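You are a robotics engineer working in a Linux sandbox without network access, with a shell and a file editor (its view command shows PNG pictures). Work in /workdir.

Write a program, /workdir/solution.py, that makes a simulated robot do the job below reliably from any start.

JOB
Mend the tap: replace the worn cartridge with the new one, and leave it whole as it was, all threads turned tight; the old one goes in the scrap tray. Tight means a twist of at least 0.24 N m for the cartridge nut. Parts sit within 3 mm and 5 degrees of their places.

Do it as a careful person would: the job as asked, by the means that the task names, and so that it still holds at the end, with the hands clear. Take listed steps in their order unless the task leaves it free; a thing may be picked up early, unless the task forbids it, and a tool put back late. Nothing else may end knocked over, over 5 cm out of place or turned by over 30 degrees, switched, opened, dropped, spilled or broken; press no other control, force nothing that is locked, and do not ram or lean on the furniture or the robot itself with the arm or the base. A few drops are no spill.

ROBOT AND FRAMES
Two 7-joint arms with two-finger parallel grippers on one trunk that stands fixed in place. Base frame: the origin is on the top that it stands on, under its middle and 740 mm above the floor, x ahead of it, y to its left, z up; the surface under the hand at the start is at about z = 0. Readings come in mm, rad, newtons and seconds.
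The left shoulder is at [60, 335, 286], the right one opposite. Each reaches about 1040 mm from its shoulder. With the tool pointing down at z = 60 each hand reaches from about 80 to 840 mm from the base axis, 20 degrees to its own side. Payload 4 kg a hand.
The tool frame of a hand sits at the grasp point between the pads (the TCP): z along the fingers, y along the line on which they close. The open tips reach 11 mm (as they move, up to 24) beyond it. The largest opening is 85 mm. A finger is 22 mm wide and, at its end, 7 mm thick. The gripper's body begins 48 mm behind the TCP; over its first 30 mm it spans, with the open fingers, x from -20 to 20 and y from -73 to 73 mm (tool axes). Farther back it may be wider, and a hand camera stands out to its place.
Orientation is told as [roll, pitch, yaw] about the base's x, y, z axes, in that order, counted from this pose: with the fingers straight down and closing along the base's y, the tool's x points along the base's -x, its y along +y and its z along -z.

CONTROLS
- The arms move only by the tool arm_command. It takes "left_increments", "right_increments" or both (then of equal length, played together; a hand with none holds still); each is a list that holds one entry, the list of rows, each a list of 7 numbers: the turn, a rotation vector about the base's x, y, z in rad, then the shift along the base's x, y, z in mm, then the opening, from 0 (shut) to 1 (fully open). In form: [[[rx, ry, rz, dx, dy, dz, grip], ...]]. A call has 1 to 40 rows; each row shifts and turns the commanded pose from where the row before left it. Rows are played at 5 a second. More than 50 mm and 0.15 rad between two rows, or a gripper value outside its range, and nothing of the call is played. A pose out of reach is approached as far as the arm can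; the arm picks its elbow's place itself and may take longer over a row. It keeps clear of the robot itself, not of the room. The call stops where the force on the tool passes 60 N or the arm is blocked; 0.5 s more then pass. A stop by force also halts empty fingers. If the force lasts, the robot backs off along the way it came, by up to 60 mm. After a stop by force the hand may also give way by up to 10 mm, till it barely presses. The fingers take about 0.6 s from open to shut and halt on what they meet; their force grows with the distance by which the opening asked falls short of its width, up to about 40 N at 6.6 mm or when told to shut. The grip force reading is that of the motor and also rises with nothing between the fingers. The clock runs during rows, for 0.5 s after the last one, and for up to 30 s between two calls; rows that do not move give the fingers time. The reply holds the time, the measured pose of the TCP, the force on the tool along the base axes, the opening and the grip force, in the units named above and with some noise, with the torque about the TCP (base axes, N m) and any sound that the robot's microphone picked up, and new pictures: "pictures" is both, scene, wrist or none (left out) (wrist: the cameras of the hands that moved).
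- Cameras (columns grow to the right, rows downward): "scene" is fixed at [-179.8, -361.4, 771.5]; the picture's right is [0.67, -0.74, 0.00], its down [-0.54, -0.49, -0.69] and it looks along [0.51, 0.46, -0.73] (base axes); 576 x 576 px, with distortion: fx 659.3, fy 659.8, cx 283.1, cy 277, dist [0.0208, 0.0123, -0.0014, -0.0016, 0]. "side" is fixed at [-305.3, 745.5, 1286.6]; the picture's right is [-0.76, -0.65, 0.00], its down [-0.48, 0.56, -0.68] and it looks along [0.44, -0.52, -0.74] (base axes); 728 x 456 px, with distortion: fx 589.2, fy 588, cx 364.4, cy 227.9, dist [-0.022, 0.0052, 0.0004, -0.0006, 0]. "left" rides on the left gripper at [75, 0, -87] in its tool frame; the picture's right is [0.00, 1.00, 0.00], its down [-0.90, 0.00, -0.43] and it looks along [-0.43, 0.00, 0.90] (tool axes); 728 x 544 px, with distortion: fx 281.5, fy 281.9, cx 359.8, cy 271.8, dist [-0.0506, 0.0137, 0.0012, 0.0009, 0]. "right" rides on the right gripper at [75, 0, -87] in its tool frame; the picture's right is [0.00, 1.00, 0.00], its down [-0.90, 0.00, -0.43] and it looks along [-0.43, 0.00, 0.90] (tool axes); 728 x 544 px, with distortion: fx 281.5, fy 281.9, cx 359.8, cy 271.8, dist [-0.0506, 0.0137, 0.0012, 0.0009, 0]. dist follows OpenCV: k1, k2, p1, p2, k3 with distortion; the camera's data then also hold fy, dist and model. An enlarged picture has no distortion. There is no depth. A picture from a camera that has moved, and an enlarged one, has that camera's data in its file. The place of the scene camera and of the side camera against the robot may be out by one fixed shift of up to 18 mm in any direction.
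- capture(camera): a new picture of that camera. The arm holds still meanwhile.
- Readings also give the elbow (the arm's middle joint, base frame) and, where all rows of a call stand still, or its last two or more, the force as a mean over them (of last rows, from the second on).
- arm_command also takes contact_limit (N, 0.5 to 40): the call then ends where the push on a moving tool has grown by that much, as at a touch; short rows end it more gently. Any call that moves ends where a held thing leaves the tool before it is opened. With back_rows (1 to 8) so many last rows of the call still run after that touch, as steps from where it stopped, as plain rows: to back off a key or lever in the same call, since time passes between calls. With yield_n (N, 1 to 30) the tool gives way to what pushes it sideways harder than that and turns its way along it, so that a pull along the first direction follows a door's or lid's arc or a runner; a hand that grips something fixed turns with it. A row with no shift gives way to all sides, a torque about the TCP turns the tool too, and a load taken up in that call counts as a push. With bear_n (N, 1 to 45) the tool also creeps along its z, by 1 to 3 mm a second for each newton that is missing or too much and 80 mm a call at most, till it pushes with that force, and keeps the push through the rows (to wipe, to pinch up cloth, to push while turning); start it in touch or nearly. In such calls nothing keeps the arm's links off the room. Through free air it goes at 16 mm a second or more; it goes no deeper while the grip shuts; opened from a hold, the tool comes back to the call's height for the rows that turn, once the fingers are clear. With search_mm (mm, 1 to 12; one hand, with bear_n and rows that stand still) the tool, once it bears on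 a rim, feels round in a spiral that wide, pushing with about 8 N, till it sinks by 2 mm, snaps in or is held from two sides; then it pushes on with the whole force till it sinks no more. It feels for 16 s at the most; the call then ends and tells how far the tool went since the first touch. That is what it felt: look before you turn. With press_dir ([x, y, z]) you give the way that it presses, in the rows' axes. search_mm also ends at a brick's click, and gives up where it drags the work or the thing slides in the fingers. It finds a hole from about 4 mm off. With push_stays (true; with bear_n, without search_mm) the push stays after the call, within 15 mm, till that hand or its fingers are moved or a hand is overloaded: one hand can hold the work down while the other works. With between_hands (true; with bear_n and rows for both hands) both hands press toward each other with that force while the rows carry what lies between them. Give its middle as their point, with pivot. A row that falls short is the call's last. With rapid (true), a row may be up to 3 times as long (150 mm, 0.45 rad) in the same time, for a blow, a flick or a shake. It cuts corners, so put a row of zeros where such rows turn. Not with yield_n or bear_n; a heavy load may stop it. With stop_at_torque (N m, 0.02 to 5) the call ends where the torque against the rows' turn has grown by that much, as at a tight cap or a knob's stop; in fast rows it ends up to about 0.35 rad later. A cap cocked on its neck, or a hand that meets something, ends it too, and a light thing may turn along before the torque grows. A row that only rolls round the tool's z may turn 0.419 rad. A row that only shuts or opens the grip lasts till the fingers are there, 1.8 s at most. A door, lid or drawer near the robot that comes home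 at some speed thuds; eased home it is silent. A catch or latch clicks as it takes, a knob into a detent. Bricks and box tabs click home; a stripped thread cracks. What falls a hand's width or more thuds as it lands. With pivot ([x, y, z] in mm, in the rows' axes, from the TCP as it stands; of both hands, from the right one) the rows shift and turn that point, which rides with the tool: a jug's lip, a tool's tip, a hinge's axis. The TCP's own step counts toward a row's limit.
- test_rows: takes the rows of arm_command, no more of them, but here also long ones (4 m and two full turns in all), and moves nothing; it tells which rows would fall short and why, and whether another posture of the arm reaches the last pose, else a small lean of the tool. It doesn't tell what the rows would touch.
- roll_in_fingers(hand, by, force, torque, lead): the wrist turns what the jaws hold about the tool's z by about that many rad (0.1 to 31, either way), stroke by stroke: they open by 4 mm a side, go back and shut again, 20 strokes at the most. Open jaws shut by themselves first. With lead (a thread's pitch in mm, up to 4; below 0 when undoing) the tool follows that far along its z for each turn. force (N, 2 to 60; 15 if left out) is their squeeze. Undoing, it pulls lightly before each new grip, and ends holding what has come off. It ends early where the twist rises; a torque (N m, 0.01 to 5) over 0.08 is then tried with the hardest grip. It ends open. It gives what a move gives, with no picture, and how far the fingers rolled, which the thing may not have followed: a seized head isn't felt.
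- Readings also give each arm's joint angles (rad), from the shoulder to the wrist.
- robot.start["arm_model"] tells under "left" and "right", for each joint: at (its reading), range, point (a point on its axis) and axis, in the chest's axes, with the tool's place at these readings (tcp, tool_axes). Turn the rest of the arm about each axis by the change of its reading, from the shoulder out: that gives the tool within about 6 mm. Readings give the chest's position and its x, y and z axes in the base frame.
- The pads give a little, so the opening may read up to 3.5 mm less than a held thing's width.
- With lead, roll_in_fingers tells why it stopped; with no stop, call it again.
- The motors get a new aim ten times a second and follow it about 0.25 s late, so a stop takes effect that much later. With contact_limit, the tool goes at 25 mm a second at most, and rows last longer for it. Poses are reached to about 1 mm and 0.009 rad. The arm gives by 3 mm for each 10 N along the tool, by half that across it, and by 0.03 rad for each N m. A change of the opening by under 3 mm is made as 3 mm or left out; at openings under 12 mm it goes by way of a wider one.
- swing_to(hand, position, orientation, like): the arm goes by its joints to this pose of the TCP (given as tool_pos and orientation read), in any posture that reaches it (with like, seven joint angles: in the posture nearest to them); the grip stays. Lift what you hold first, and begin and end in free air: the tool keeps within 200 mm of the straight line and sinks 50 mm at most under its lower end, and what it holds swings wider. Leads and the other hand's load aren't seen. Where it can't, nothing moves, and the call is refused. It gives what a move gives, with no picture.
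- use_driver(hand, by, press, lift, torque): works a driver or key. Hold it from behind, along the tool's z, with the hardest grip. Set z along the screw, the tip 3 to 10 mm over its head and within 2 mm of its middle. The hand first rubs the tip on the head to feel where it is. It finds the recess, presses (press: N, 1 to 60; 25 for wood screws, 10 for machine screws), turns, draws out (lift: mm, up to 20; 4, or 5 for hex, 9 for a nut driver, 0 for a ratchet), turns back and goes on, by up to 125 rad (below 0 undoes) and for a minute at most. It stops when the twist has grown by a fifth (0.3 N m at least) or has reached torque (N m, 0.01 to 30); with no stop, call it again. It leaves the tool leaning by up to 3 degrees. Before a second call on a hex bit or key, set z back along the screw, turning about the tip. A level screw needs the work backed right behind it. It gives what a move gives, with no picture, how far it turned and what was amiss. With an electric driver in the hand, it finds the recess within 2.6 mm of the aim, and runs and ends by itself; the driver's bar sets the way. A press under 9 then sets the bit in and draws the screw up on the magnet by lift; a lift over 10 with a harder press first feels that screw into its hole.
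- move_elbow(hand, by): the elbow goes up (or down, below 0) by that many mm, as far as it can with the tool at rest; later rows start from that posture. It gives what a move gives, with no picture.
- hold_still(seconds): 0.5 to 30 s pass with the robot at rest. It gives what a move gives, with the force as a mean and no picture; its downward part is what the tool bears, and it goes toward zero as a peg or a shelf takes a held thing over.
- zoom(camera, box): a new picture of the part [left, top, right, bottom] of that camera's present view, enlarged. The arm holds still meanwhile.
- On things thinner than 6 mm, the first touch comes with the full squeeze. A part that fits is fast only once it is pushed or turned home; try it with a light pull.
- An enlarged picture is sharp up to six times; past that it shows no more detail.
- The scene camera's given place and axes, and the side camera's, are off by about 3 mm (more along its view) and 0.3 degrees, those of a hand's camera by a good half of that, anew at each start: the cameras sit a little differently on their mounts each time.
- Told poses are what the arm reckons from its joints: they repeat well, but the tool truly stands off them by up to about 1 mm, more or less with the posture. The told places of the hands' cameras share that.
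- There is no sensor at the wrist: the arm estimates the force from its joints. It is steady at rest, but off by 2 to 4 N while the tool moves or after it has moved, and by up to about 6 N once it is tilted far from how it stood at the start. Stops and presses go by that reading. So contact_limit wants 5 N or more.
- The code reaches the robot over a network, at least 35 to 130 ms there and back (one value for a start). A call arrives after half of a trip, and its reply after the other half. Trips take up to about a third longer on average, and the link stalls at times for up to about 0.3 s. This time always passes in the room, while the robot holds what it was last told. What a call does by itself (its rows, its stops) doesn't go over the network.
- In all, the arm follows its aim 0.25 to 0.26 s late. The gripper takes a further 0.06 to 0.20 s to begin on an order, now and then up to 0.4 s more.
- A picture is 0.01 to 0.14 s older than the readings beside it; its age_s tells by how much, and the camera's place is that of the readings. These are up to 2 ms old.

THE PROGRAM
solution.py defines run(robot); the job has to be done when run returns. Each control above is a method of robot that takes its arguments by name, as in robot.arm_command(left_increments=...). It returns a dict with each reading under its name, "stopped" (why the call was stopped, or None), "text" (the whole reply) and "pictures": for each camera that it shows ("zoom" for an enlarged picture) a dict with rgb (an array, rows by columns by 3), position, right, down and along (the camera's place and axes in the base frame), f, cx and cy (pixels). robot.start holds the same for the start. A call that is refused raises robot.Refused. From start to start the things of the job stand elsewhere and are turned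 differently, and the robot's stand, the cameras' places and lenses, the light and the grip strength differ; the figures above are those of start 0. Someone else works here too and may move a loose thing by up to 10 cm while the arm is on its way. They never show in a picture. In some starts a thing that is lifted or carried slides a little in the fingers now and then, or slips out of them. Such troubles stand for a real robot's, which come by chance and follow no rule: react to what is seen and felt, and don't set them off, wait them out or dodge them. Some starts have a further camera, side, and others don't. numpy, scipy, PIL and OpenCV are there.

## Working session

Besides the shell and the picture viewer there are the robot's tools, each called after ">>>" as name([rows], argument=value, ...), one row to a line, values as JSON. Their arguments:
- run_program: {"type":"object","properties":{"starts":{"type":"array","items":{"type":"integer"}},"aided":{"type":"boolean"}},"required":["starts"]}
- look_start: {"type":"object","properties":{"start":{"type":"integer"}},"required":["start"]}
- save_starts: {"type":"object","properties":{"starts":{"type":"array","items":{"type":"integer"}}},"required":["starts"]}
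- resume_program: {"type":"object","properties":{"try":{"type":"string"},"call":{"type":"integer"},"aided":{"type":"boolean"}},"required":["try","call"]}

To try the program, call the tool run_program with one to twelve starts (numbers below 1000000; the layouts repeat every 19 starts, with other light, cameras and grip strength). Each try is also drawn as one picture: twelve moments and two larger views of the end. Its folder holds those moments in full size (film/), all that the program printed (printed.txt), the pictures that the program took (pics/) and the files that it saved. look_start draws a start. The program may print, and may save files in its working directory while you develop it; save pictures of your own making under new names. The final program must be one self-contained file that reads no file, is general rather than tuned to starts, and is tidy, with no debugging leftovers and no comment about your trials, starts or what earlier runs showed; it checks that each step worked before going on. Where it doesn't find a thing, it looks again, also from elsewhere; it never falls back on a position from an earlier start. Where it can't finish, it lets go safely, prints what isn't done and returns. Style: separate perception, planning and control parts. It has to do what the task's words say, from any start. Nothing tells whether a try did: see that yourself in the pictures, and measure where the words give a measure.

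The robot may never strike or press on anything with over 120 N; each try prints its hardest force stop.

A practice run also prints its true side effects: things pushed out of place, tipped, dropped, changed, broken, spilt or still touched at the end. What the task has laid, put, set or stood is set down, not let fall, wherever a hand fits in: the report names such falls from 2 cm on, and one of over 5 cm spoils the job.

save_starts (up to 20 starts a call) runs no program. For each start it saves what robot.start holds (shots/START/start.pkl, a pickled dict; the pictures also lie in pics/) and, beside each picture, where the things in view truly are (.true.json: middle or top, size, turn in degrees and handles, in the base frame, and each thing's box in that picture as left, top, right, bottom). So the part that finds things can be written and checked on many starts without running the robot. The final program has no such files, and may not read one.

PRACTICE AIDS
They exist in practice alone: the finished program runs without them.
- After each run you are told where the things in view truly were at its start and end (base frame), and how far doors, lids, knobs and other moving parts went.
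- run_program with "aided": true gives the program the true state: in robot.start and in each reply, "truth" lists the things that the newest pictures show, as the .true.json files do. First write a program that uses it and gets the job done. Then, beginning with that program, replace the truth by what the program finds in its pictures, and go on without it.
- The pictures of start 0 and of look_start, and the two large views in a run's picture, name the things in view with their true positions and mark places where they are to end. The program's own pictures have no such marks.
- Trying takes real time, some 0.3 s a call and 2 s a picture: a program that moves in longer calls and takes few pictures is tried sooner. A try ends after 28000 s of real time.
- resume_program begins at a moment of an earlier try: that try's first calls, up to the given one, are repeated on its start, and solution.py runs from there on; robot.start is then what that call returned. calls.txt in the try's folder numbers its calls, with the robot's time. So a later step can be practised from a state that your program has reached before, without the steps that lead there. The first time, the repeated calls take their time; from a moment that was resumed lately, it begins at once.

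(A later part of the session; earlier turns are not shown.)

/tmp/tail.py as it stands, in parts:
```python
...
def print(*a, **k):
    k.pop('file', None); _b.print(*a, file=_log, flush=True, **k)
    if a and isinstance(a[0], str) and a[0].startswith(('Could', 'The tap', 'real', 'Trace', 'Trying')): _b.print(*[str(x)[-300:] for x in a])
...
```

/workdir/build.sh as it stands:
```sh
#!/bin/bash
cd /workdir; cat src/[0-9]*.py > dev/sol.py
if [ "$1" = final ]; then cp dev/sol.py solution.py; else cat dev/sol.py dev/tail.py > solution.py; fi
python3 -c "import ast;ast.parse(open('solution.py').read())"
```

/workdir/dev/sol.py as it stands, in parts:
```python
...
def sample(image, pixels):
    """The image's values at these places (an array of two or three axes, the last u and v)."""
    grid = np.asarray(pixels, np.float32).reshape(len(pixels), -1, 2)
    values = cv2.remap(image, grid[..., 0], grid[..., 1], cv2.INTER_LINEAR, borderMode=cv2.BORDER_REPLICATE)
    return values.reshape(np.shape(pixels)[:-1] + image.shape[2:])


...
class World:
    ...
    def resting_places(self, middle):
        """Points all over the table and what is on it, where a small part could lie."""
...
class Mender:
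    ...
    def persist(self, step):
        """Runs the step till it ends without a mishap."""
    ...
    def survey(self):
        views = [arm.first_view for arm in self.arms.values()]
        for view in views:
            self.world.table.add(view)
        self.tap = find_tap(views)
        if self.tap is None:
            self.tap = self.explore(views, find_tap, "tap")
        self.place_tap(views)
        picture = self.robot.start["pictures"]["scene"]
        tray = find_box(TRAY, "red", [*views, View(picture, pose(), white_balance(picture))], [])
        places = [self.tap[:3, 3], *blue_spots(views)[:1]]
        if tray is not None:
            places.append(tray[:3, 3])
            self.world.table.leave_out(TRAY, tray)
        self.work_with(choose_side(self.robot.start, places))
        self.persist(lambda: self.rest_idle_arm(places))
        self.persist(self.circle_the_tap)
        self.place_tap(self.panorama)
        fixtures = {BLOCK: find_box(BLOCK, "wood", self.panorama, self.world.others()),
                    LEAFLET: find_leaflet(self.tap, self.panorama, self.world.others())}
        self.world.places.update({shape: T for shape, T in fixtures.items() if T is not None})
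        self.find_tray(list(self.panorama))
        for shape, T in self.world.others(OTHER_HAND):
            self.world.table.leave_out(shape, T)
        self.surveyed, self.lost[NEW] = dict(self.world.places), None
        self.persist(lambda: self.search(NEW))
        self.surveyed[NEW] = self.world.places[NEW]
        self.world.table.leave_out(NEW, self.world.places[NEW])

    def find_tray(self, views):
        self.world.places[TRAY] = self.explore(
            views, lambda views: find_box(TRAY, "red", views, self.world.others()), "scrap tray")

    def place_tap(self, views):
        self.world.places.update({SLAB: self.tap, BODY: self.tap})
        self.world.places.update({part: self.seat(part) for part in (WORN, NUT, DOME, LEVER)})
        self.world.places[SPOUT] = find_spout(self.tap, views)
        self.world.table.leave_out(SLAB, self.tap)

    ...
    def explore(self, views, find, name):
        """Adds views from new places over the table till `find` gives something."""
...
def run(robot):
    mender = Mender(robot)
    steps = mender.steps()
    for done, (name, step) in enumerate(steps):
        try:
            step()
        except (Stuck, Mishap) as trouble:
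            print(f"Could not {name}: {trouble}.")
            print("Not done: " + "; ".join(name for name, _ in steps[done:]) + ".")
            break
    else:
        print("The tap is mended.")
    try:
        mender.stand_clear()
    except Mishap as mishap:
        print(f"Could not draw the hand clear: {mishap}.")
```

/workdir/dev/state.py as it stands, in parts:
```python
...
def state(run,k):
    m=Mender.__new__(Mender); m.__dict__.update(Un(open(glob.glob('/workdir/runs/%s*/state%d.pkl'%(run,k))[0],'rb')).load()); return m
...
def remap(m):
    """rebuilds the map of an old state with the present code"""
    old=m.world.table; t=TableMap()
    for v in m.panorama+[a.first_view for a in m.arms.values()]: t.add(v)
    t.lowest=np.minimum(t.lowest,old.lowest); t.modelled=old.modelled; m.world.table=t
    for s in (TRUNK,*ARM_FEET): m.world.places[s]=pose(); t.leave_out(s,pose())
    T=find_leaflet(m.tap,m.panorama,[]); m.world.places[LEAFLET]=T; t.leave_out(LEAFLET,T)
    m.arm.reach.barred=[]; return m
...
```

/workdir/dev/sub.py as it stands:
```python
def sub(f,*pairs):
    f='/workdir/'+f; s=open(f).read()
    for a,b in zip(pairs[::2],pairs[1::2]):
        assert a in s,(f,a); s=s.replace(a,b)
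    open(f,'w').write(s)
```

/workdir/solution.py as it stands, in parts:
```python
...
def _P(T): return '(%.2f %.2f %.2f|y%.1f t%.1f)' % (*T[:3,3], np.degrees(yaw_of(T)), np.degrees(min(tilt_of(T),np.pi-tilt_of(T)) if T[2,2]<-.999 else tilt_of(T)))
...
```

```bash
cd /workdir && sed -n '1,53p;189,600p' src/40_plan.py
```

```text
# ======================================================================================
# Planning: what the arm reaches, what is in the way, and how to take hold of a part
# ======================================================================================

STAND_OFF = 60
JAW_GAP = 16
LEANS = 0.3, 0.75, 0.9, 1.03, 1.11, 1.19, 1.27, 1.35   # rad that the hand may lean to let go of a tipped part
PITCHES = np.radians([*range(-165, 181, 15), -129, -113, 113, 129])
DRAG_OPENING = 14
TOPPLE = 40   # mm that the fingertips draw a part to tip it over
DETOURS = [(turned, outward) for outward in (0, -80, 80, -160) for turned in (0.5, 0, 1)]

# A grasp is the hand's pose in the part's frame, with the mm that the hand keeps in reserve
# and the `gap` by which the jaws open wider; a load is a part with its pose in the hand.
Grasp = namedtuple("Grasp", "pose width reserve pitch cost gap", defaults=(0, 0, JAW_GAP))
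Load = namedtuple("Load", "part pose")

# A target is an upright pose for a part. Where it may also be let go of tipped, to topple
# by itself, `tipping` gives the cost of that from the angle.
Target = namedtuple("Target", "pose cost tipping", defaults=(0, None))


def righting_cost(tip):
    """A part that is tipped by more than about a rad no longer falls on its foot."""
    return 8 * tip + 50 * max(0, tip - 0.88)


def laying_cost(tip):
    return 0.3 * tip


def leaning_cost(lean):
    return np.inf if lean > LEANS[-1] + 0.03 else 1.5 * lean + 3 * max(0, lean - 1.05)


def line(a, b, step=15.0):
    """Poses on the straight way from a to b, without a."""
    distance, angle = apart(a, b)
    count = max(1, int(np.ceil(max(distance / step, angle / 0.12))))
    shift, rotation = b[:3, 3] - a[:3, 3], rotation_between(a, b)
    return [nudged(a, a[:3, 3], shift * k / count, rotation * k / count) for k in range(1, count + 1)]


def backed(T, by):
    return T @ pose((0, 0, -by))


def lean_of(T):
    """The rotation vector that tips a hand from straight down to how it stands."""
    axis = np.cross(-EZ, T[:3, 2])
    return unit(axis) * np.arctan2(norm(axis), -T[2, 2])


                places[shape.distance(on_top) < 0, 2] = top + 12
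        return places[places[:, 2] < 80]

    def at_rest(self, part, T):
        """A fitted pose made to rest just on the level that it is close to, and upright if it nearly is."""
        for level in (*self.levels_near(T[:3, 3]), part.seat):
            if tilt_of(T) < (0.04 if level == part.seat else 0.06) and abs(level - T[2, 3]) < 1.4:
                return upright(np.r_[T[:2, 3], level], yaw_of(T))
            rise = level - carry(T, part.skin)[:, 2].min()
            if 0 < rise < 3.5 and level != part.seat:
                return raised(T, rise)
        return T

    def levels_near(self, spot):
        """The heights on which a part near the spot could have come to rest."""
        levels = {0.0}
        for shape, top in TOPS:
            if shape in self.places:
                if shape.distance(carry(inverse(self.places[shape]), np.r_[spot[:2], top])) < 25:
                    levels.add(top)
        return sorted(levels)


@functools.lru_cache(maxsize=None)
def grasps_of(part):
    grasps = []
    for grip in part.grips:
        for spin, pitch in itertools.product(grip.spins, PITCHES):
            axes = turn(EZ, spin) @ turn(EY, pitch) @ DOWN
            at = grip.height * EZ - axes[:, 2] * (tip_reach(grip.width) - grip.bite)
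            grasp = Grasp(pose(at, axes), grip.width, 2.5, abs(pitch), grip.cost)
            grasps += [grasp, grasp._replace(reserve=0.8, cost=grip.cost + 0.8, gap=JAW_GAP / 2)]
    return grasps


class Planner:
    def __init__(self, world, reach):
        self.world, self.reach = world, reach

    def room(self, T, opening, load=None, but=()):
        """The least gap between the hand, with its load and its forearm, and the things round it."""
        shapes = [(shape, T) for shape in gripper(round(opening))]
        if load:
            shapes.append((load.part, T @ load.pose))
        wrist, along = self.reach.forearm(T)
        forearm = self.world.distance(spaced(wrist, wrist - 240 * along, 40), but, 85.0).min() - 50
        return min(forearm, *(self.world.clearance(shape, S, but) for shape, S in shapes))

    def routes(self, start, goal, opening, load=None):
        """Free ways up, over and down from start to goal: the direct one first, then detours,
        and at last those that leave out the way straight up or the way straight down."""
        margins = [min(15, self.room(T, opening, load) - 2) for T in (start, goal)]
        elbow_room = min(25, *map(self.reach.elbow_room, (start, goal))) - 2

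        def free(path, margin):
            return (min(map(self.reach.elbow_room, path)) >= elbow_room
                    and all(self.room(T, opening, load) >= margin for T in path[::2] + path[1::2]))

        def rises(T, margin):
            for z in np.arange(max(start[2, 3], goal[2, 3]), 480, 25):
                rise = line(T, raised(T, z - T[2, 3]), 30)
                T = rise[-1] if free(rise, min(margin, 5)) else T
                yield T

        ups, downs = (list(rises(T, margin)) for T, margin in zip((start, goal), margins))
        for ends in ((ups, downs), (itertools.repeat(start), downs), (ups, itertools.repeat(goal))):
            for detour in DETOURS:
                for a, b in zip(*ends):
                    over = self.reach.detour(a, b, *detour)
                    if free(over, min(margins)):
                        yield line(start, a, 30) + over + line(b, goal, 30)
                        break

    def way_out(self, hand, opening, load):
        """The hand's pose once it has drawn its load clear: straight up or else back along the tool."""
        lifted = [raised(hand, STAND_OFF), backed(hand, 1.5 * STAND_OFF)]
        near = self.world.clearance(load.part, hand @ load.pose, [load.part])
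        for out in lifted:
            if np.isfinite(self.reach.strain(out)) and all(
                    self.room(T, opening, None, [load.part]) > 2
                    and self.world.clearance(load.part, T @ load.pose, [load.part]) > min(near, 0) - 4
                    for T in line(hand, out, 20)):
                return out
        return None

    def tightness(self, part, T, grasp):
        """How cramped it is to take or leave the part at pose T; endless where it can't be done."""
        hand, wide = T @ grasp.pose, grasp.width + grasp.gap
        least = np.inf
        for opening in (wide, grasp.width):
            tips, rest = (self.world.clearance(shape, hand, [part]) for shape in gripper(round(opening)))
            if min(tips, rest) < grasp.reserve:
                return np.inf
            least = min(least, rest, 2 * self.world.clearance(gripper(round(opening))[0], raised(hand, 6), [part]))
        hover = backed(hand, STAND_OFF)
        least = min(least, *(self.room(S, wide, None, [part]) for S in line(hand, hover, 15)))
        if (least < grasp.reserve or np.isinf(self.reach.strain(hover))
                or self.way_out(hand, grasp.width, Load(part, inverse(grasp.pose))) is None):
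            return np.inf
        return 2 * max(0, 1 - least / 16) ** 2 + max(0, 6 - least) / 2

    def awkwardness(self, hand):
        cost = leaning_cost(np.arccos(np.clip(-hand[2, 2], -1, 1)))
        return cost if np.isinf(cost) else cost + self.reach.strain(hand)

    def placings(self, part, grasp, targets):
        """The (cost, target) pairs that the arm reaches with this grasp, the cheapest first."""
        ways = tippings(part, grasp, targets[0].tipping) if targets else []
        options = ((target.pose @ tipped, target.cost + cost) for target in targets for tipped, cost in ways)
        costs = ((cost + self.awkwardness(T @ grasp.pose), T) for T, cost in options)
        return sorted((c for c in costs if np.isfinite(c[0])), key=lambda c: c[0])

    def placing(self, part, grasp, targets, bound=np.inf):
        """The best (cost, target) for a part in this grasp, or None if none beats the bound."""
        best = None
        for cost, T in self.placings(part, grasp, targets)[:60]:
            if cost >= bound:
                break
            cost += self.tightness(part, T, grasp._replace(gap=JAW_GAP))
            if cost < bound:
                best, bound = (cost, T), cost
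        return best

    def grasp(self, part, T, targets, pitch=np.pi):
        """The best grasp of the part at pose T that also takes it to one of the targets."""
        if not targets:
            return None
        grasps = [off_the_ground(part, T, g) for g in grasps_of(part) if g.pitch <= pitch and (T @ g.pose)[2, 2] < -0.3]
        cheapest = min(targets, key=lambda target: target.cost)

        def least_to_come(grasp):
            if cheapest.tipping is None:
                return cheapest.cost + leaning_cost(grasp.pitch)
            return cheapest.cost + min(leaning_cost(lean) + cheapest.tipping(grasp.pitch - lean)
                                       for lean in np.minimum(LEANS, grasp.pitch))

        ranked = [(g.cost + self.awkwardness(T @ g.pose), least_to_come(g), g) for g in grasps]
        best, bound = None, np.inf
        for cost, to_come, grasp in sorted(ranked, key=lambda r: r[0] + r[1]):
            if cost + to_come >= bound - 0.08:
                break
            cost += self.tightness(part, T, grasp) if fits_the_jaws(part, grasp) else np.inf
            placing = cost + to_come < bound - 0.08 and self.placing(part, grasp, targets, bound - cost)
            if placing:
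                best, bound = grasp, cost + placing[0]
        return best

    def parking(self, part, tap):
        """Targets for the part to stand on new spots of the table near the tap, with room to work round them."""
        ticks = ticks_within(500, 20)
        spots = tap[:3, 3] + lattice(ticks, ticks, [0])
        ground, shoulder = self.world.table.free_radius(spots), self.reach.shoulder[:2]
        low, high = (self.world.distance(spots + z * EZ, [part], 120.0) for z in (19, 110))
        high = np.minimum(high, self.reach.gap_to_other_arm(spots) + 20)
        room = np.min([ground, low, high], 0)
        if part in self.world.places:
            room[norm(spots - self.world.places[part][:3, 3]) < 50] = 0
        radius = norm(spots[:, :2] - shoulder)
        cramped = (np.minimum(ground + 30, high) < 65) | (low < 20) | (np.abs(radius - 490) > 215)
        cramped = cv2.filter2D(cramped.reshape(len(ticks), -1) * 1.0, -1, disc(6) / disc(6).sum()).ravel()
        past_trunk = norm(np.linspace(shoulder, spots[:, :2], 12)).min(0)
        costs = ((norm(spots - tap[:3, 3]) / 380) ** 2 + 4 * np.maximum(1 - room / 100, 0) ** 2 + 6 * cramped
                 + np.maximum(0, np.maximum(340 - radius, radius - 600)) / 80 + np.maximum(0, 150 - past_trunk) / 50)
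        chosen = []
        for i in np.argsort(costs):
            if (len(chosen) < 8 and room[i] > 45 and 285 < radius[i] < 690
                    and all(norm(spots[i] - spots[k]) > 50 for k in chosen)):
                chosen.append(i)
        targets = [(upright(spots[i], yaw), costs[i]) for i in chosen for yaw in np.arange(12) * np.pi / 6]
        return [Target(T, cost, righting_cost) for T, cost in targets if self.roomy(part, T)]

    def roomy(self, part, T):
        points = carry(T, part.skin)
        return (self.world.clearance(part, raised(T, 18), [part]) > 17
                and self.world.table.free_radius(points).min() > 20 and self.world.distance(points, [part]).min() > 25)

    def glides(self, part, hand, goal):
        """Whether the hand, with its fingertips at the part, has a free way to the goal."""
        return (np.isfinite(self.awkwardness(goal))
                and all(self.room(T, DRAG_OPENING, None, [part]) > 3 for T in line(hand, goal)))

    def touchings(self, part):
        """The free poses in which the fingertips bear on top of the part, the easiest first."""
        return sorted((hand for hand in touches(part, self.world.places[part])
                       if self.glides(part, hand, hand) and self.glides(part, hand, backed(hand, STAND_OFF))),
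                      key=self.awkwardness)

    def drags(self, part, targets):
        """Strokes, as the hand's first pose and its shift, that draw a part to where it can be taken
        to one of the targets."""
        T, hands = self.world.places[part], self.touchings(part)
        for length in (60, 30, 100):
            shifts = [length * turn(EZ, a)[:, 0] for a in np.arange(16) * np.pi / 8]
            shifts.sort(key=lambda shift: -self.world.clearance(part, shifted(T, shift + 25 * EZ), [part]))
            for shift in (shift for shift in shifts if self.world.slides(part, shift)):
                hand = next((hand for hand in hands if self.glides(part, hand, shifted(hand, shift))), None)
                after = shifted(T, 0.75 * shift)
                if hand is not None and (on_its_side(part, T) or self.grasp(part, after, targets)):
                    yield hand, shift

    def topplings(self, part):
        """Strokes that draw a part over from its side onto its foot."""
        axis = self.world.places[part][:3, 2]
        shift = -TOPPLE * unit(axis * (1, 1, 0))
        if self.world.slides(part, 0.7 * shift):
            astride = (hand for hand in self.touchings(part) if abs(hand[:3, 1] @ axis) < 0.3)
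            strokes = ((hand, shift) for hand in astride if self.glides(part, hand, shifted(hand, shift)))
            yield from itertools.islice(strokes, 4)

    def scrapping(self):
        """Targets for the worn cartridge in the tray."""
        tray = self.world.places[TRAY]
        return [Target(tray @ upright((x, y, TRAY_FLOOR), yaw), np.hypot(x, y) / 60, laying_cost)
                for x in (0, -28, 28) for y in (0, -14, 14) for yaw in np.arange(8) * np.pi / 4]

    def viewpoints(self, point, height, count):
        """Free hand poses from which the camera sees the point from different sides."""
        options = []
        for roll in np.arange(-2.4, 2.5, 0.4):
            spots = (point + (dx, dy, height + dz) for dz in (0, 50, 110)
                     for dx, dy in ((0, 0), (60, 0), (-60, 0), (0, 60), (0, -60), (110, 0), (-110, 0)))
            for T in (self.reach.over(at, roll) for at in spots):
                eye = carry(T, MOUNT[:3, 3])
                ahead = carry(inverse(T), point)
                if (ahead[0] > -0.3 * ahead[2] and np.isfinite(self.reach.strain(T)) and self.room(T, WIDEST) > 20
                        and not screened(point[None], eye, [(s, S) for s, S in self.world.others()
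                                                            if s in (SPOUT, BODY, SLAB)]).any()):
                    options.append((T, unit(eye - point)))
                    break
        chosen = options[len(options) // 2:][:1]
        while 0 < len(chosen) < min(count, len(options)):
            chosen.append(max(options, key=lambda o: min(norm(o[1] - c[1]) for c in chosen)))
        return sorted((T for T, _ in chosen), key=lambda T: self.reach.posture(T)[3])

    def high_poses(self, radii, rolls):
        """Free poses high over the table, at these distances from the shoulder."""
        poses = [self.reach.from_polar([radius, azimuth, 380, azimuth + np.pi + roll, 0, 0, 0])
                 for radius in radii for azimuth in ticks_within(1.55, 0.3) for roll in rolls]
        return [T for T in poses if np.isfinite(self.reach.strain(T)) and self.room(T, WIDEST) > 20]

    def lookout(self, visited):
        """The high pose that is farthest from the visited ones."""
        def novelty(T):
            return min(norm(carry(T, (-60, 0, 0)) - carry(S, (-60, 0, 0))) for S in visited)

        return max(self.high_poses((300, 420, 540), (-2, 0, 2)), key=novelty, default=None)

    def perches(self):
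        """High poses in which the upper arm stands upright, the farthest from the other arm first."""
        return sorted(self.high_poses([310], [0]),
                      key=lambda T: abs(self.reach.polar(T)[1]) - self.reach.elbow_room(T) / 100)

    def restings(self, start, busy, gain):
        """Where an idle hand at start can swing to be farther from the busy points by `gain`, the farthest first."""
        radius, azimuth, z, yaw = self.reach.polar(start)[:4]
        elbow_room = min(40, self.reach.elbow_room(start))

        def distance(T):
            arm = spaced(self.reach.shoulder, T[:3, 3], 40)
            return min(norm(arm[-3:, None, :2] - busy[:, :2]).min(), 450)

        options = []
        for way in (1, -1):
            for swing in way * np.arange(0.15, 2.0, 0.15):
                T = self.reach.from_polar([radius, azimuth + swing, z, yaw + swing, 0, 0, 0])
                if abs(azimuth + swing) > 2 or self.room(T, WIDEST) < 30 or self.reach.elbow_room(T) < elbow_room:
                    break
                if distance(T) > distance(start) + gain:
                    options.append((5 * abs(swing) - distance(T), T))
        return [T for _, T in sorted(options, key=lambda option: option[0])]


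def lowest(hand, opening):
    """How low the hand comes while the jaws open from a grip."""
    pieces = gripper(round(opening)) + gripper(round(opening + JAW_GAP))
    return hand[2, 3] + min((piece.skin @ hand[2, :3]).min() for piece in pieces)


def on_its_side(part, T):
    """Whether it is the lever and lies on its side, with its handle in the way of the fingers."""
    return part is LEVER and abs(T[2, 2]) < 0.3


def touches(part, T):
    """The poses in which the hand has its fingertips on top of the part, over its pivot."""
    points, centre = carry(T, part.skin), carry(T, part.pivot)
    top = np.r_[centre[:2], points[norm(points[:, :2] - centre[:2]) < 25, 2].max()]
    for spin, pitch in itertools.product(FACETS, np.radians(np.arange(-60, 61, 20))):
        axes = turn(EZ, spin) @ turn(EY, pitch) @ DOWN
        tips = gripper(DRAG_OPENING)[0].skin @ axes.T
        yield pose(top - tips[tips[:, 2] < tips[:, 2].min() + 0.5].mean(0), axes)


def off_the_ground(part, T, grasp):
    """The grasp moved up till the hand clears what the part lies on; it costs a poorer hold."""
    hand = T @ grasp.pose
    lack = max(0, carry(T, part.skin)[:, 2].min() + grasp.reserve + 0.1 - lowest(hand, grasp.width))
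    return grasp._replace(pose=inverse(T) @ raised(hand, lack), cost=grasp.cost + (lack / 20 if lack < 10 else np.inf))


def tippings(part, grasp, tipping):
    """(pose, cost) pairs for letting go of a part, in its target's frame: tipped where that's allowed
    and spares the hand from leaning too far, and as low as the part and the hand let it."""
    if tipping is None:
        return [(pose(), 0)]
    lean, options = lean_of(grasp.pose), []
    for tip in {max(0, norm(lean) - most) for most in LEANS}:
        T = nudged(pose(), part.pivot, 0, -unit(lean) * tip)
        T = raised(T, -carry(T, part.skin)[:, 2].min())
        fall = max(0, 2.7 - lowest(T @ grasp.pose, grasp.width))
        if fall < 18 and carry(T, part.pivot)[2] + fall < part.pivot[2] + 30:
            options.append((raised(T, fall), tipping(tip) + fall / 10))
    return options


def fits_the_jaws(part, grasp):
    """Whether the pads are all of the hand that touches the part."""
    points = carry(inverse(grasp.pose), part.skin)
    tips, rest = gripper(round(grasp.width + 4))
    return tips.distance(points).min() > 0.8 and rest.distance(points).min() > 3


def choose_side(start, places):
    """The arm for which the places lie best."""
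    def worst(side):
        radii = [norm(p[:2] - Reach(start, side).shoulder[:2]) for p in places]
        return max(max(0.6 * (320 - r), r - 580) for r in radii)

    return min(("right", "left"), key=worst)
```

```bash
cd /workdir && cat dev/state.py; python3 - <<'E'
import sys,glob; sys.path.insert(0,'dev')
import cv2, numpy as np
try:
    cv2.remap(np.zeros((50,50),np.float32), np.zeros((40000,1),np.float32), np.zeros((40000,1),np.float32), cv2.INTER_LINEAR); print('big remap ok')
except Exception as e: print('big remap fails', str(e)[:150])
E
```

```text
import sys,time,glob,pickle,collections; sys.path[:0]=['/workdir/dev','/workdir']
from replay import *
class Un(pickle.Unpickler):
    def persistent_load(self,k): return None if k=='robot' else getattr(sol,k)
    def find_class(self,m,n): return getattr(sol,n) if m=='devsol' else super().find_class(m,n)
def state(run,k):
    m=Mender.__new__(Mender); m.__dict__.update(Un(open(glob.glob('/workdir/runs/%s*/state%d.pkl'%(run,k))[0],'rb')).load()); return m
def why(pl,part,T,grasp):
    w=pl.world; hand,wide=T@grasp.pose,grasp.width+JAW_GAP
    c=[[round(float(w.clearance(s,hand,[part])),1) for s in gripper(round(o))] for o in (wide,grasp.width)]
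    hover=backed(hand,STAND_OFF)
    return c, round(float(min(pl.room(S,wide,None,[part]) for S in line(hand,hover,20))),1), 'hov %.1f'%pl.reach.strain(hover), pl.way_out(hand,grasp.width,Load(part,inverse(grasp.pose))) is not None, 'tight %.2f'%pl.tightness(part,T,grasp)
def remap(m):
    """rebuilds the map of an old state with the present code"""
    old=m.world.table; t=TableMap()
    for v in m.panorama+[a.first_view for a in m.arms.values()]: t.add(v)
    t.lowest=np.minimum(t.lowest,old.lowest); t.modelled=old.modelled; m.world.table=t
    for s in (TRUNK,*ARM_FEET): m.world.places[s]=pose(); t.leave_out(s,pose())
    T=find_leaflet(m.tap,m.panorama,[]); m.world.places[LEAFLET]=T; t.leave_out(LEAFLET,T)
    m.arm.reach.barred=[]; return m
def mapim(m):
    h=m.world.table.ceiling; im=cv2.applyColorMap(np.clip(h/400*255,0,255).astype(np.uint8),cv2.COLORMAP_JET); im=cv2.resize(im,None,fx=3,fy=3,interpolation=0)
    for sh,T in m.world.others():
        for p in carry(T,sh.skin): cv2.circle(im,(int((p[1]+900)*.3),int((p[0]+300)*.3)),0,(255,255,255))
    return im[::-1,::-1]
big remap fails OpenCV(4.12.0) /io/opencv/modules/imgproc/src/imgwarp.cpp:1713: error: (-215:Assertion failed) dst.cols < SHRT_MAX && dst.rows < SHRT_MAX && src.cols 
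```

```bash
cd /workdir && cat > /tmp/t9.py <<'E'
import sys; sys.path.insert(0,'/workdir/dev')
from state import *
import os
out=[]
for d in sorted(glob.glob('/workdir/runs/05[0-3]*')):
    r=os.path.basename(d)
    try: m=state(r,8)
    except Exception as e: continue
    out.append((len(m.world.resting_places(m.tap[:3,3])),r))
print(sorted(out)[::-1][:8], min(out))
E
python3 /tmp/t9.py
```

```text
[(32165, '051_start97'), (29421, '051_start95'), (29364, '051_start96'), (28456, '052_start105'), (28192, '052_start102'), (28063, '052_start101'), (27995, '050_start92'), (27910, '052_start104')] (24315, '052_start103')
```

```bash
cd /workdir && python3 - <<'E'
import sys; sys.path.insert(0,'dev')
from sub import sub
sub('src/20_view.py',
'''    """The image's values at these places (an array of two or three axes, the last u and v)."""
    grid = np.asarray(pixels, np.float32).reshape(len(pixels), -1, 2)
    values = cv2.remap(image, grid[..., 0], grid[..., 1], cv2.INTER_LINEAR, borderMode=cv2.BORDER_REPLICATE)
    return values.reshape(np.shape(pixels)[:-1] + image.shape[2:])
''','''    """The image's values at these places (an array whose last axis holds u and v)."""
    places = np.asarray(pixels, np.float32).reshape(-1, 2)
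    grid = np.resize(places, (len(places) // 256 + 1, 256, 2))  # OpenCV limits a grid's rows and columns
    values = cv2.remap(image, grid[..., 0], grid[..., 1], cv2.INTER_LINEAR, borderMode=cv2.BORDER_REPLICATE)
    return values.reshape(-1, *image.shape[2:])[:len(places)].reshape(np.shape(pixels)[:-1] + image.shape[2:])
''')
sub('src/60_task.py',
'''        self.tap = find_tap(views)
        if self.tap is None:
            self.tap = self.explore(views, find_tap, "tap")
        self.place_tap(views)
        picture''','''        self.persist(lambda: self.find_tap(views))
        picture''',
'''        self.find_tray(list(self.panorama))
''','''        self.persist(lambda: self.find_tray(list(self.panorama)))
''',
'''    def find_tray(self, views):''','''    def find_tap(self, views):
        self.tap = self.explore(views, find_tap, "tap")
        self.place_tap(views)

    def find_tray(self, views):''',
'''        except (Stuck, Mishap) as trouble:
            print(f"Could not {name}: {trouble}.")''','''        except Exception as trouble:  # whatever it is, the hand has to let go and stand clear
            print(f"Could not {name}: {trouble}.")''')
E
./build.sh; python3 - <<'E'
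import sys; sys.path[:0]=['/workdir/dev']
import sol, numpy as np, cv2, time
im=np.random.rand(100,120,3).astype(np.float32)
for shp in [(0,2),(1,2),(256,2),(50000,2),(300,25,2),(544,728,2)]:
    p=np.random.rand(*shp)*100
    for I in (im,im[...,0].copy()):
        v=sol.sample(I,p); assert v.shape==shp[:-1]+I.shape[2:]
        if 0<shp[0]<32000:
            g=p.astype(np.float32).reshape(len(p),-1,2)
            assert np.allclose(v.ravel(),cv2.remap(I,g[...,0],g[...,1],cv2.INTER_LINEAR,borderMode=cv2.BORDER_REPLICATE).ravel())
print('ok')
E
cat >> solution.py <<'E'
_ft = find_tap; _ftn = [0]
def find_tap(views):
    _ftn[0] += 1
    r = _ft(views[2:]) if len(views) > 2 else None
    print('Trying: find_tap with', len(views), 'views ->', r is not None and _P(r))
    return r
_ms2 = Mender.steps
Mender.steps = lambda self: _ms2(self)[:2]
E
```

```text
ok
```

>>> run_program(starts=[0,3,8,12])

```text
start 0: the program ran to its end; ended at 97 s after 74 calls; force stops 0; side effects: none; picture: runs/054_start0/film.png
truly, at the start (base frame, mm): new cartridge middle [424.0, -115.0, 34.0], turned 140.0 degrees; dome cover middle [320.0, 20.0, 134.0], turned -90.0 degrees; tap lever middle [289.0, 20.0, 160.0], turned -90.0 degrees; scrap top [146.0, -55.0, 4.0], turned -48.0 degrees; leaflet middle [658.0, 216.0, 133.0], turned -86.0 degrees
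truly, at the end (base frame, mm): new cartridge middle [424.0, -115.0, 34.0], turned 140.0 degrees; dome cover middle [320.0, 20.0, 134.0], turned -90.0 degrees; tap lever middle [408.0, 240.0, 16.0], turned -91.0 degrees; worn cartridge middle [320.0, 20.0, 121.0], turned -90.0 degrees; scrap top [146.0, -55.0, 4.0], turned -48.0 degrees; leaflet middle [658.0, 216.0, 133.0], turned -86.0 degrees
Trying: find_tap with 2 views -> False
Trying: find_tap with 3 views -> False
Trying: find_tap with 4 views -> False
Trying: find_tap with 5 views -> (322.56 22.03 0.00|y0.1 t0.0)
The tap is mended.
real 147s cpu 15s calls 36 mem 514 MB

start 3: the program ran to its end; ended at 101 s after 71 calls; force stops 0; side effects: none; picture: runs/054_start3/film.png
truly, at the start (base frame, mm): new cartridge middle [441.0, -275.0, 34.0], turned 19.0 degrees; dome cover middle [354.0, -184.0, 134.0], turned -45.0 degrees; tap lever middle [331.0, -206.0, 160.0], turned -45.0 degrees; scrap top [264.0, -486.0, 4.0], turned -63.0 degrees; leaflet middle [390.0, 123.0, 133.0], turned -31.0 degrees; scrap tray middle [264.0, -486.0, 15.0], turned -63.0 degrees
truly, at the end (base frame, mm): new cartridge middle [441.0, -275.0, 34.0], turned 19.0 degrees; dome cover middle [354.0, -184.0, 134.0], turned -45.0 degrees; tap lever middle [422.0, -444.0, 16.0], turned -90.0 degrees; worn cartridge middle [354.0, -184.0, 121.0], turned -45.0 degrees; scrap top [264.0, -486.0, 4.0], turned -63.0 degrees; scrap tray middle [264.0, -486.0, 15.0], turned -63.0 degrees; leaflet middle [390.0, 123.0, 133.0], turned -31.0 degrees
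Trying: find_tap with 2 views -> False
Trying: find_tap with 3 views -> False
Trying: find_tap with 4 views -> (352.98 -186.41 0.00|y44.9 t0.0)
The tap is mended.
real 153s cpu 15s calls 35 mem 514 MB

start 8: the program ran to its end; ended at 105 s after 72 calls; force stops 0; side effects: none; picture: runs/054_start8/film.png
truly, at the start (base frame, mm): new cartridge middle [250.0, -147.0, 17.0], turned -138.0 degrees; dome cover middle [240.0, 71.0, 134.0], turned -135.0 degrees; tap lever middle [218.0, 93.0, 160.0], turned -135.0 degrees; scrap top [84.0, 164.0, 4.0], turned -114.0 degrees; leaflet middle [623.0, -31.0, 133.0], turned -141.0 degrees
truly, at the end (base frame, mm): new cartridge middle [250.0, -147.0, 17.0], turned -138.0 degrees; dome cover middle [240.0, 71.0, 134.0], turned -135.0 degrees; tap lever middle [475.0, 139.0, 16.0], turned 151.0 degrees; worn cartridge middle [240.0, 71.0, 121.0], turned -135.0 degrees; scrap top [84.0, 164.0, 4.0], turned -114.0 degrees; leaflet middle [623.0, -31.0, 133.0], turned -141.0 degrees
Trying: find_tap with 2 views -> False
Trying: find_tap with 3 views -> False
Trying: find_tap with 4 views -> (240.39 71.17 0.00|y-45.5 t0.0)
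The tap is mended.
real 160s cpu 20s calls 36 mem 482 MB

start 12: the program ran to its end; ended at 109 s after 80 calls; force stops 0; side effects: none; picture: runs/054_start12/film.png
truly, at the start (base frame, mm): new cartridge middle [262.0, 59.0, 34.0], turned 15.0 degrees; dome cover middle [270.0, 270.0, 134.0], turned -90.0 degrees; tap lever middle [239.0, 270.0, 160.0], turned -90.0 degrees; scrap top [2.0, 151.0, 4.0], turned -55.0 degrees; leaflet middle [557.0, 454.0, 133.0], turned -105.0 degrees; pine offcut middle [610.0, -90.0, 10.0], turned -91.0 degrees
truly, at the end (base frame, mm): new cartridge middle [262.0, 59.0, 34.0], turned 15.0 degrees; dome cover middle [270.0, 270.0, 134.0], turned -90.0 degrees; tap lever middle [363.0, -145.0, 16.0], turned -61.0 degrees; worn cartridge middle [270.0, 270.0, 121.0], turned -90.0 degrees; scrap top [2.0, 151.0, 4.0], turned -55.0 degrees; pine offcut middle [610.0, -90.0, 10.0], turned -91.0 degrees
Trying: find_tap with 2 views -> False
Trying: find_tap with 3 views -> False
Trying: find_tap with 4 views -> False
Trying: find_tap with 5 views -> (272.20 268.58 -0.00|y0.2 t0.0)
The tap is mended.
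real 157s cpu 16s calls 40 mem 487 MB
```

```bash
cd /workdir && ./build.sh final && cp -r src dev/src_055 && wc -l solution.py && awk 'length>120' solution.py | wc -l; grep -nE "open\(|pickle|truth|imwrite|import os|import sys|time\.|aided|TODO|debug" solution.py; grep -n "print(" solution.py; python3 -m pyflakes solution.py 2>&1 | head; md5sum solution.py
```

```text
2398 solution.py
0
1806:                print(f"Trying again: {mishap}.")
1820:                    print(f"Could not set it aside: {mishap}.")
2355:            print("Trying again: the nut has not run down its whole thread.")
2390:            print(f"Could not {name}: {trouble}.")
2391:            print("Not done: " + "; ".join(name for name, _ in steps[done:]) + ".")
2394:        print("The tap is mended.")
2398:        print(f"Could not draw the hand clear: {mishap}.")
python3.13: No module named pyflakes
1365570af2321970c9b04636f82a8ed9  solution.py
```

>>> run_program(starts=[113,114,115,116,117,118,119])

```text
start 113: the program ran to its end; ended at 515 s after 324 calls; force stops 0; side effects: none; picture: runs/055_start113/film.png
truly, at the start (base frame, mm): new cartridge middle [327.0, -347.0, 34.0], turned 169.0 degrees; dome cover middle [354.0, -184.0, 134.0], turned -45.0 degrees; tap lever middle [331.0, -206.0, 160.0], turned -45.0 degrees; scrap top [238.0, -447.0, 4.0], turned -6.0 degrees; leaflet middle [382.0, 136.0, 133.0], turned -35.0 degrees; scrap tray middle [238.0, -447.0, 15.0], turned -6.0 degrees
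truly, at the end (base frame, mm): new cartridge middle [354.0, -184.0, 121.0], turned -44.0 degrees; dome cover middle [354.0, -184.0, 134.0], turned -36.0 degrees; tap lever middle [331.0, -206.0, 160.0], turned -45.0 degrees; worn cartridge middle [238.0, -447.0, 38.0], turned -95.0 degrees; scrap top [238.0, -447.0, 4.0], turned -6.0 degrees; leaflet middle [382.0, 136.0, 133.0], turned -35.0 degrees; scrap tray middle [238.0, -447.0, 15.0], turned -6.0 degrees
The tap is mended.

start 114: the program ran to its end; ended at 519 s after 325 calls; force stops 0; side effects: none; picture: runs/055_start114/film.png
truly, at the start (base frame, mm): new cartridge middle [424.0, -115.0, 34.0], turned 140.0 degrees; dome cover middle [320.0, 20.0, 134.0], turned -90.0 degrees; tap lever middle [289.0, 20.0, 160.0], turned -90.0 degrees; scrap top [146.0, -55.0, 4.0], turned -48.0 degrees; leaflet middle [658.0, 216.0, 133.0], turned -86.0 degrees
truly, at the end (base frame, mm): new cartridge middle [320.0, 20.0, 121.0], turned -90.0 degrees; dome cover middle [320.0, 20.0, 134.0], turned -89.0 degrees; tap lever middle [289.0, 20.0, 160.0], turned -90.0 degrees; worn cartridge middle [145.0, -52.0, 38.0], turned -46.0 degrees; scrap top [146.0, -55.0, 4.0], turned -48.0 degrees; scrap tray middle [146.0, -55.0, 15.0], turned -48.0 degrees; leaflet middle [658.0, 216.0, 133.0], turned -86.0 degrees
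The tap is mended.

start 115: the program ran to its end; ended at 485 s after 321 calls; force stops 0; side effects: none; picture: runs/055_start115/film.png
truly, at the start (base frame, mm): new cartridge middle [299.0, -90.0, 34.0], turned -72.0 degrees; dome cover middle [320.0, 120.0, 134.0], turned -90.0 degrees; tap lever middle [289.0, 120.0, 160.0], turned -90.0 degrees; scrap top [179.0, 18.0, 4.0], turned -92.0 degrees; leaflet middle [585.0, 349.0, 133.0], turned -90.0 degrees
truly, at the end (base frame, mm): new cartridge middle [320.0, 120.0, 121.0], turned -92.0 degrees; dome cover middle [320.0, 120.0, 134.0], turned -90.0 degrees; tap lever middle [289.0, 121.0, 160.0], turned -91.0 degrees; worn cartridge middle [177.0, 17.0, 38.0], turned -89.0 degrees; scrap top [179.0, 18.0, 4.0], turned -92.0 degrees; scrap tray middle [179.0, 18.0, 15.0], turned -92.0 degrees; leaflet middle [585.0, 349.0, 133.0], turned -90.0 degrees
The tap is mended.

start 116: the program ran to its end; ended at 534 s after 358 calls; force stops 0; side effects: none; picture: runs/055_start116/film.png
truly, at the start (base frame, mm): new cartridge middle [555.0, -47.0, 34.0], turned 108.0 degrees; dome cover middle [320.0, 120.0, 134.0], turned -90.0 degrees; tap lever middle [289.0, 120.0, 160.0], turned -90.0 degrees; scrap top [188.0, -75.0, 4.0], turned -111.0 degrees; scrap tray middle [188.0, -75.0, 15.0], turned -111.0 degrees
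truly, at the end (base frame, mm): new cartridge middle [320.0, 120.0, 121.0], turned -89.0 degrees; dome cover middle [320.0, 120.0, 134.0], turned -91.0 degrees; tap lever middle [289.0, 120.0, 160.0], turned -91.0 degrees; worn cartridge middle [189.0, -75.0, 38.0], turned -65.0 degrees; scrap top [188.0, -75.0, 4.0], turned -111.0 degrees; scrap tray middle [188.0, -75.0, 15.0], turned -111.0 degrees; leaflet middle [650.0, 306.0, 133.0], turned -85.0 degrees
Trying again: the new cartridge is not where it was.
The tap is mended.

start 117: the program ran to its end; ended at 547 s after 357 calls; force stops 0; side effects: none; picture: runs/055_start117/film.png
truly, at the start (base frame, mm): new cartridge middle [441.0, -275.0, 34.0], turned 19.0 degrees; dome cover middle [354.0, -184.0, 134.0], turned -45.0 degrees; tap lever middle [331.0, -206.0, 160.0], turned -45.0 degrees; scrap top [264.0, -486.0, 4.0], turned -63.0 degrees; leaflet middle [390.0, 123.0, 133.0], turned -31.0 degrees; scrap tray middle [264.0, -486.0, 15.0], turned -63.0 degrees
truly, at the end (base frame, mm): new cartridge middle [354.0, -184.0, 121.0], turned -44.0 degrees; dome cover middle [354.0, -184.0, 134.0], turned -37.0 degrees; tap lever middle [331.0, -206.0, 160.0], turned -45.0 degrees; worn cartridge middle [265.0, -483.0, 38.0], turned -64.0 degrees; scrap top [264.0, -486.0, 4.0], turned -63.0 degrees; leaflet middle [390.0, 123.0, 133.0], turned -31.0 degrees; scrap tray middle [264.0, -486.0, 15.0], turned -63.0 degrees
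Trying again: the cartridge nut has slipped out of the fingers.
The tap is mended.

start 118: the program ran to its end; ended at 512 s after 326 calls; force stops 0; side effects: none; picture: runs/055_start118/film.png
truly, at the start (base frame, mm): new cartridge middle [499.0, -266.0, 34.0], turned 74.0 degrees; dome cover middle [270.0, -30.0, 134.0], turned -90.0 degrees; tap lever middle [239.0, -30.0, 160.0], turned -90.0 degrees; scrap top [53.0, -142.0, 4.0], turned -105.0 degrees; leaflet middle [582.0, 164.0, 133.0], turned -79.0 degrees
truly, at the end (base frame, mm): new cartridge middle [270.0, -30.0, 121.0], turned -90.0 degrees; dome cover middle [270.0, -30.0, 134.0], turned -90.0 degrees; tap lever middle [239.0, -29.0, 160.0], turned -92.0 degrees; worn cartridge middle [53.0, -140.0, 38.0], turned -61.0 degrees; scrap top [53.0, -142.0, 4.0], turned -105.0 degrees; scrap tray middle [53.0, -142.0, 15.0], turned -105.0 degrees; leaflet middle [582.0, 164.0, 133.0], turned -79.0 degrees
The tap is mended.

start 119: the program ran to its end; ended at 473 s after 326 calls; force stops 0; side effects: none; picture: runs/055_start119/film.png
truly, at the start (base frame, mm): new cartridge middle [339.0, -117.0, 34.0], turned 54.0 degrees; dome cover middle [320.0, 20.0, 134.0], turned -90.0 degrees; tap lever middle [289.0, 20.0, 160.0], turned -90.0 degrees; scrap top [149.0, -21.0, 4.0], turned -72.0 degrees; leaflet middle [575.0, 222.0, 133.0], turned -98.0 degrees
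truly, at the end (base frame, mm): new cartridge middle [320.0, 19.0, 121.0], turned -91.0 degrees; dome cover middle [320.0, 20.0, 134.0], turned -90.0 degrees; tap lever middle [289.0, 20.0, 160.0], turned -90.0 degrees; worn cartridge middle [149.0, -21.0, 38.0], turned -119.0 degrees; scrap top [149.0, -21.0, 4.0], turned -72.0 degrees; scrap tray middle [149.0, -21.0, 15.0], turned -72.0 degrees; leaflet middle [575.0, 222.0, 133.0], turned -98.0 degrees
The tap is mended.
```

```bash
cd /workdir; ls runs/055_start117; grep -n "stop_at_torque" runs/055_start117/calls.txt | tail -4 | cut -c1-400; head -3 runs/055_start117/calls.txt | cut -c1-300; grep -rl "moment" runs/0*/log.txt runs/0*/printed.txt 2>/dev/null | head
```

```text
calls.txt
film
film.png
pics
printed.txt
solution.py
1 5.1 s arm_command
2 5.1 s capture
3 5.4 s capture
```

>>> run_program(starts=[120,121,122,123,124,125,126])

```text
start 120: the program ran to its end; ended at 567 s after 360 calls; force stops 0; side effects: none; picture: runs/056_start120/film.png
truly, at the start (base frame, mm): new cartridge middle [272.0, -8.0, 34.0], turned -170.0 degrees; dome cover middle [320.0, 120.0, 134.0], turned -90.0 degrees; tap lever middle [289.0, 120.0, 160.0], turned -90.0 degrees; scrap top [194.0, -139.0, 4.0], turned -63.0 degrees; leaflet middle [563.0, 340.0, 133.0], turned -83.0 degrees; scrap tray middle [194.0, -139.0, 15.0], turned -63.0 degrees
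truly, at the end (base frame, mm): new cartridge middle [320.0, 120.0, 121.0], turned -92.0 degrees; dome cover middle [320.0, 120.0, 134.0], turned -97.0 degrees; tap lever middle [289.0, 120.0, 160.0], turned -91.0 degrees; worn cartridge middle [195.0, -141.0, 38.0], turned -104.0 degrees; scrap top [194.0, -139.0, 4.0], turned -63.0 degrees; leaflet middle [563.0, 340.0, 133.0], turned -83.0 degrees; scrap tray middle [194.0, -139.0, 15.0], turned -63.0 degrees
Trying again: the fingers did not close on the cartridge nut as they should.
The tap is mended.

start 121: the program ran to its end; ended at 493 s after 325 calls; force stops 0; side effects: none; picture: runs/056_start121/film.png
truly, at the start (base frame, mm): new cartridge middle [526.0, -124.0, 34.0], turned 44.0 degrees; dome cover middle [320.0, 120.0, 134.0], turned -90.0 degrees; tap lever middle [289.0, 120.0, 160.0], turned -90.0 degrees; scrap top [163.0, -150.0, 4.0], turned -78.0 degrees; leaflet middle [624.0, 337.0, 133.0], turned -102.0 degrees; scrap tray middle [163.0, -150.0, 15.0], turned -78.0 degrees
truly, at the end (base frame, mm): new cartridge middle [320.0, 120.0, 121.0], turned -92.0 degrees; cartridge nut middle [320.0, 120.0, 130.0], turned -115.0 degrees; dome cover middle [320.0, 120.0, 134.0], turned -91.0 degrees; tap lever middle [289.0, 120.0, 160.0], turned -90.0 degrees; worn cartridge middle [165.0, -151.0, 38.0], turned -119.0 degrees; scrap top [163.0, -150.0, 4.0], turned -78.0 degrees; leaflet middle [624.0, 337.0, 133.0], turned -102.0 degrees; scrap tray middle [163.0, -150.0, 15.0], turned -78.0 degrees
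The tap is mended.

start 122: the program ran to its end; ended at 552 s after 356 calls; force stops 0; side effects: none; picture: runs/056_start122/film.png
truly, at the start (base frame, mm): new cartridge middle [250.0, -147.0, 17.0], turned -138.0 degrees; dome cover middle [240.0, 71.0, 134.0], turned -135.0 degrees; tap lever middle [218.0, 93.0, 160.0], turned -135.0 degrees; scrap top [84.0, 164.0, 4.0], turned -114.0 degrees; leaflet middle [623.0, -31.0, 133.0], turned -141.0 degrees
truly, at the end (base frame, mm): new cartridge middle [240.0, 71.0, 121.0], turned -133.0 degrees; dome cover middle [240.0, 71.0, 134.0], turned -134.0 degrees; tap lever middle [218.0, 93.0, 160.0], turned -135.0 degrees; worn cartridge middle [84.0, 165.0, 38.0], turned -117.0 degrees; scrap top [84.0, 164.0, 4.0], turned -114.0 degrees; scrap tray middle [84.0, 164.0, 15.0], turned -114.0 degrees; leaflet middle [623.0, -31.0, 133.0], turned -141.0 degrees
Trying again: the cartridge nut has slipped out of the fingers.
The tap is mended.

start 123: the program ran to its end; ended at 478 s after 337 calls; force stops 0; side effects: none; picture: runs/056_start123/film.png
truly, at the start (base frame, mm): new cartridge middle [217.0, -106.0, 34.0], turned -130.0 degrees; dome cover middle [320.0, -80.0, 134.0], turned -90.0 degrees; tap lever middle [289.0, -80.0, 160.0], turned -90.0 degrees; scrap top [69.0, -157.0, 4.0], turned -101.0 degrees; leaflet middle [632.0, 102.0, 133.0], turned -99.0 degrees; pine offcut middle [660.0, -440.0, 10.0], turned -91.0 degrees
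truly, at the end (base frame, mm): new cartridge middle [320.0, -80.0, 121.0], turned -87.0 degrees; cartridge nut middle [320.0, -80.0, 130.0], turned -124.0 degrees; dome cover middle [320.0, -80.0, 134.0], turned -91.0 degrees; tap lever middle [289.0, -80.0, 160.0], turned -89.0 degrees; worn cartridge middle [68.0, -159.0, 38.0], turned -148.0 degrees; scrap top [69.0, -157.0, 4.0], turned -101.0 degrees; scrap tray middle [69.0, -157.0, 15.0], turned -101.0 degrees; leaflet middle [632.0, 102.0, 133.0], turned -99.0 degrees
The tap is mended.

start 124: the program ran to its end; ended at 497 s after 330 calls; force stops 0; side effects: none; picture: runs/056_start124/film.png
truly, at the start (base frame, mm): new cartridge middle [347.0, 77.0, 34.0], turned -86.0 degrees; dome cover middle [320.0, 220.0, 134.0], turned -90.0 degrees; tap lever middle [289.0, 220.0, 160.0], turned -90.0 degrees; scrap top [44.0, 169.0, 4.0], turned -79.0 degrees; leaflet middle [606.0, 405.0, 133.0], turned -100.0 degrees
truly, at the end (base frame, mm): new cartridge middle [320.0, 220.0, 121.0], turned -92.0 degrees; dome cover middle [320.0, 220.0, 134.0], turned -82.0 degrees; tap lever middle [288.0, 219.0, 160.0], turned -90.0 degrees; worn cartridge middle [49.0, 137.0, 38.0], turned -168.0 degrees; scrap top [44.0, 169.0, 4.0], turned -79.0 degrees; leaflet middle [606.0, 405.0, 133.0], turned -100.0 degrees; scrap tray middle [44.0, 169.0, 15.0], turned -79.0 degrees
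The tap is mended.

start 125: the program ran to its end; ended at 555 s after 359 calls; force stops 0; side effects: none; picture: runs/056_start125/film.png
truly, at the start (base frame, mm): new cartridge middle [290.0, -115.0, 34.0], turned -21.0 degrees; dome cover middle [270.0, 70.0, 134.0], turned -90.0 degrees; tap lever middle [239.0, 70.0, 160.0], turned -90.0 degrees; scrap top [39.0, -166.0, 4.0], turned -113.0 degrees; leaflet middle [514.0, 272.0, 133.0], turned -80.0 degrees
truly, at the end (base frame, mm): new cartridge middle [270.0, 70.0, 121.0], turned -91.0 degrees; dome cover middle [270.0, 70.0, 134.0], turned -97.0 degrees; tap lever middle [239.0, 70.0, 160.0], turned -91.0 degrees; worn cartridge middle [39.0, -168.0, 38.0], turned -115.0 degrees; scrap top [39.0, -166.0, 4.0], turned -113.0 degrees; leaflet middle [514.0, 272.0, 133.0], turned -80.0 degrees; scrap tray middle [39.0, -166.0, 15.0], turned -113.0 degrees
Trying again: the cartridge nut has slipped out of the fingers.
The tap is mended.

start 126: the program ran to its end; ended at 512 s after 329 calls; force stops 0; side effects: none; picture: runs/056_start126/film.png
truly, at the start (base frame, mm): new cartridge middle [262.0, 59.0, 34.0], turned 15.0 degrees; dome cover middle [270.0, 270.0, 134.0], turned -90.0 degrees; tap lever middle [239.0, 270.0, 160.0], turned -90.0 degrees; scrap top [2.0, 151.0, 4.0], turned -55.0 degrees; leaflet middle [557.0, 454.0, 133.0], turned -105.0 degrees
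truly, at the end (base frame, mm): new cartridge middle [270.0, 270.0, 121.0], turned -89.0 degrees; dome cover middle [270.0, 270.0, 134.0], turned -91.0 degrees; tap lever middle [239.0, 270.0, 160.0], turned -90.0 degrees; worn cartridge middle [5.0, 153.0, 38.0], turned -54.0 degrees; scrap top [2.0, 151.0, 4.0], turned -55.0 degrees; leaflet middle [557.0, 454.0, 133.0], turned -105.0 degrees; scrap tray middle [2.0, 151.0, 15.0], turned -55.0 degrees
The tap is mended.
```

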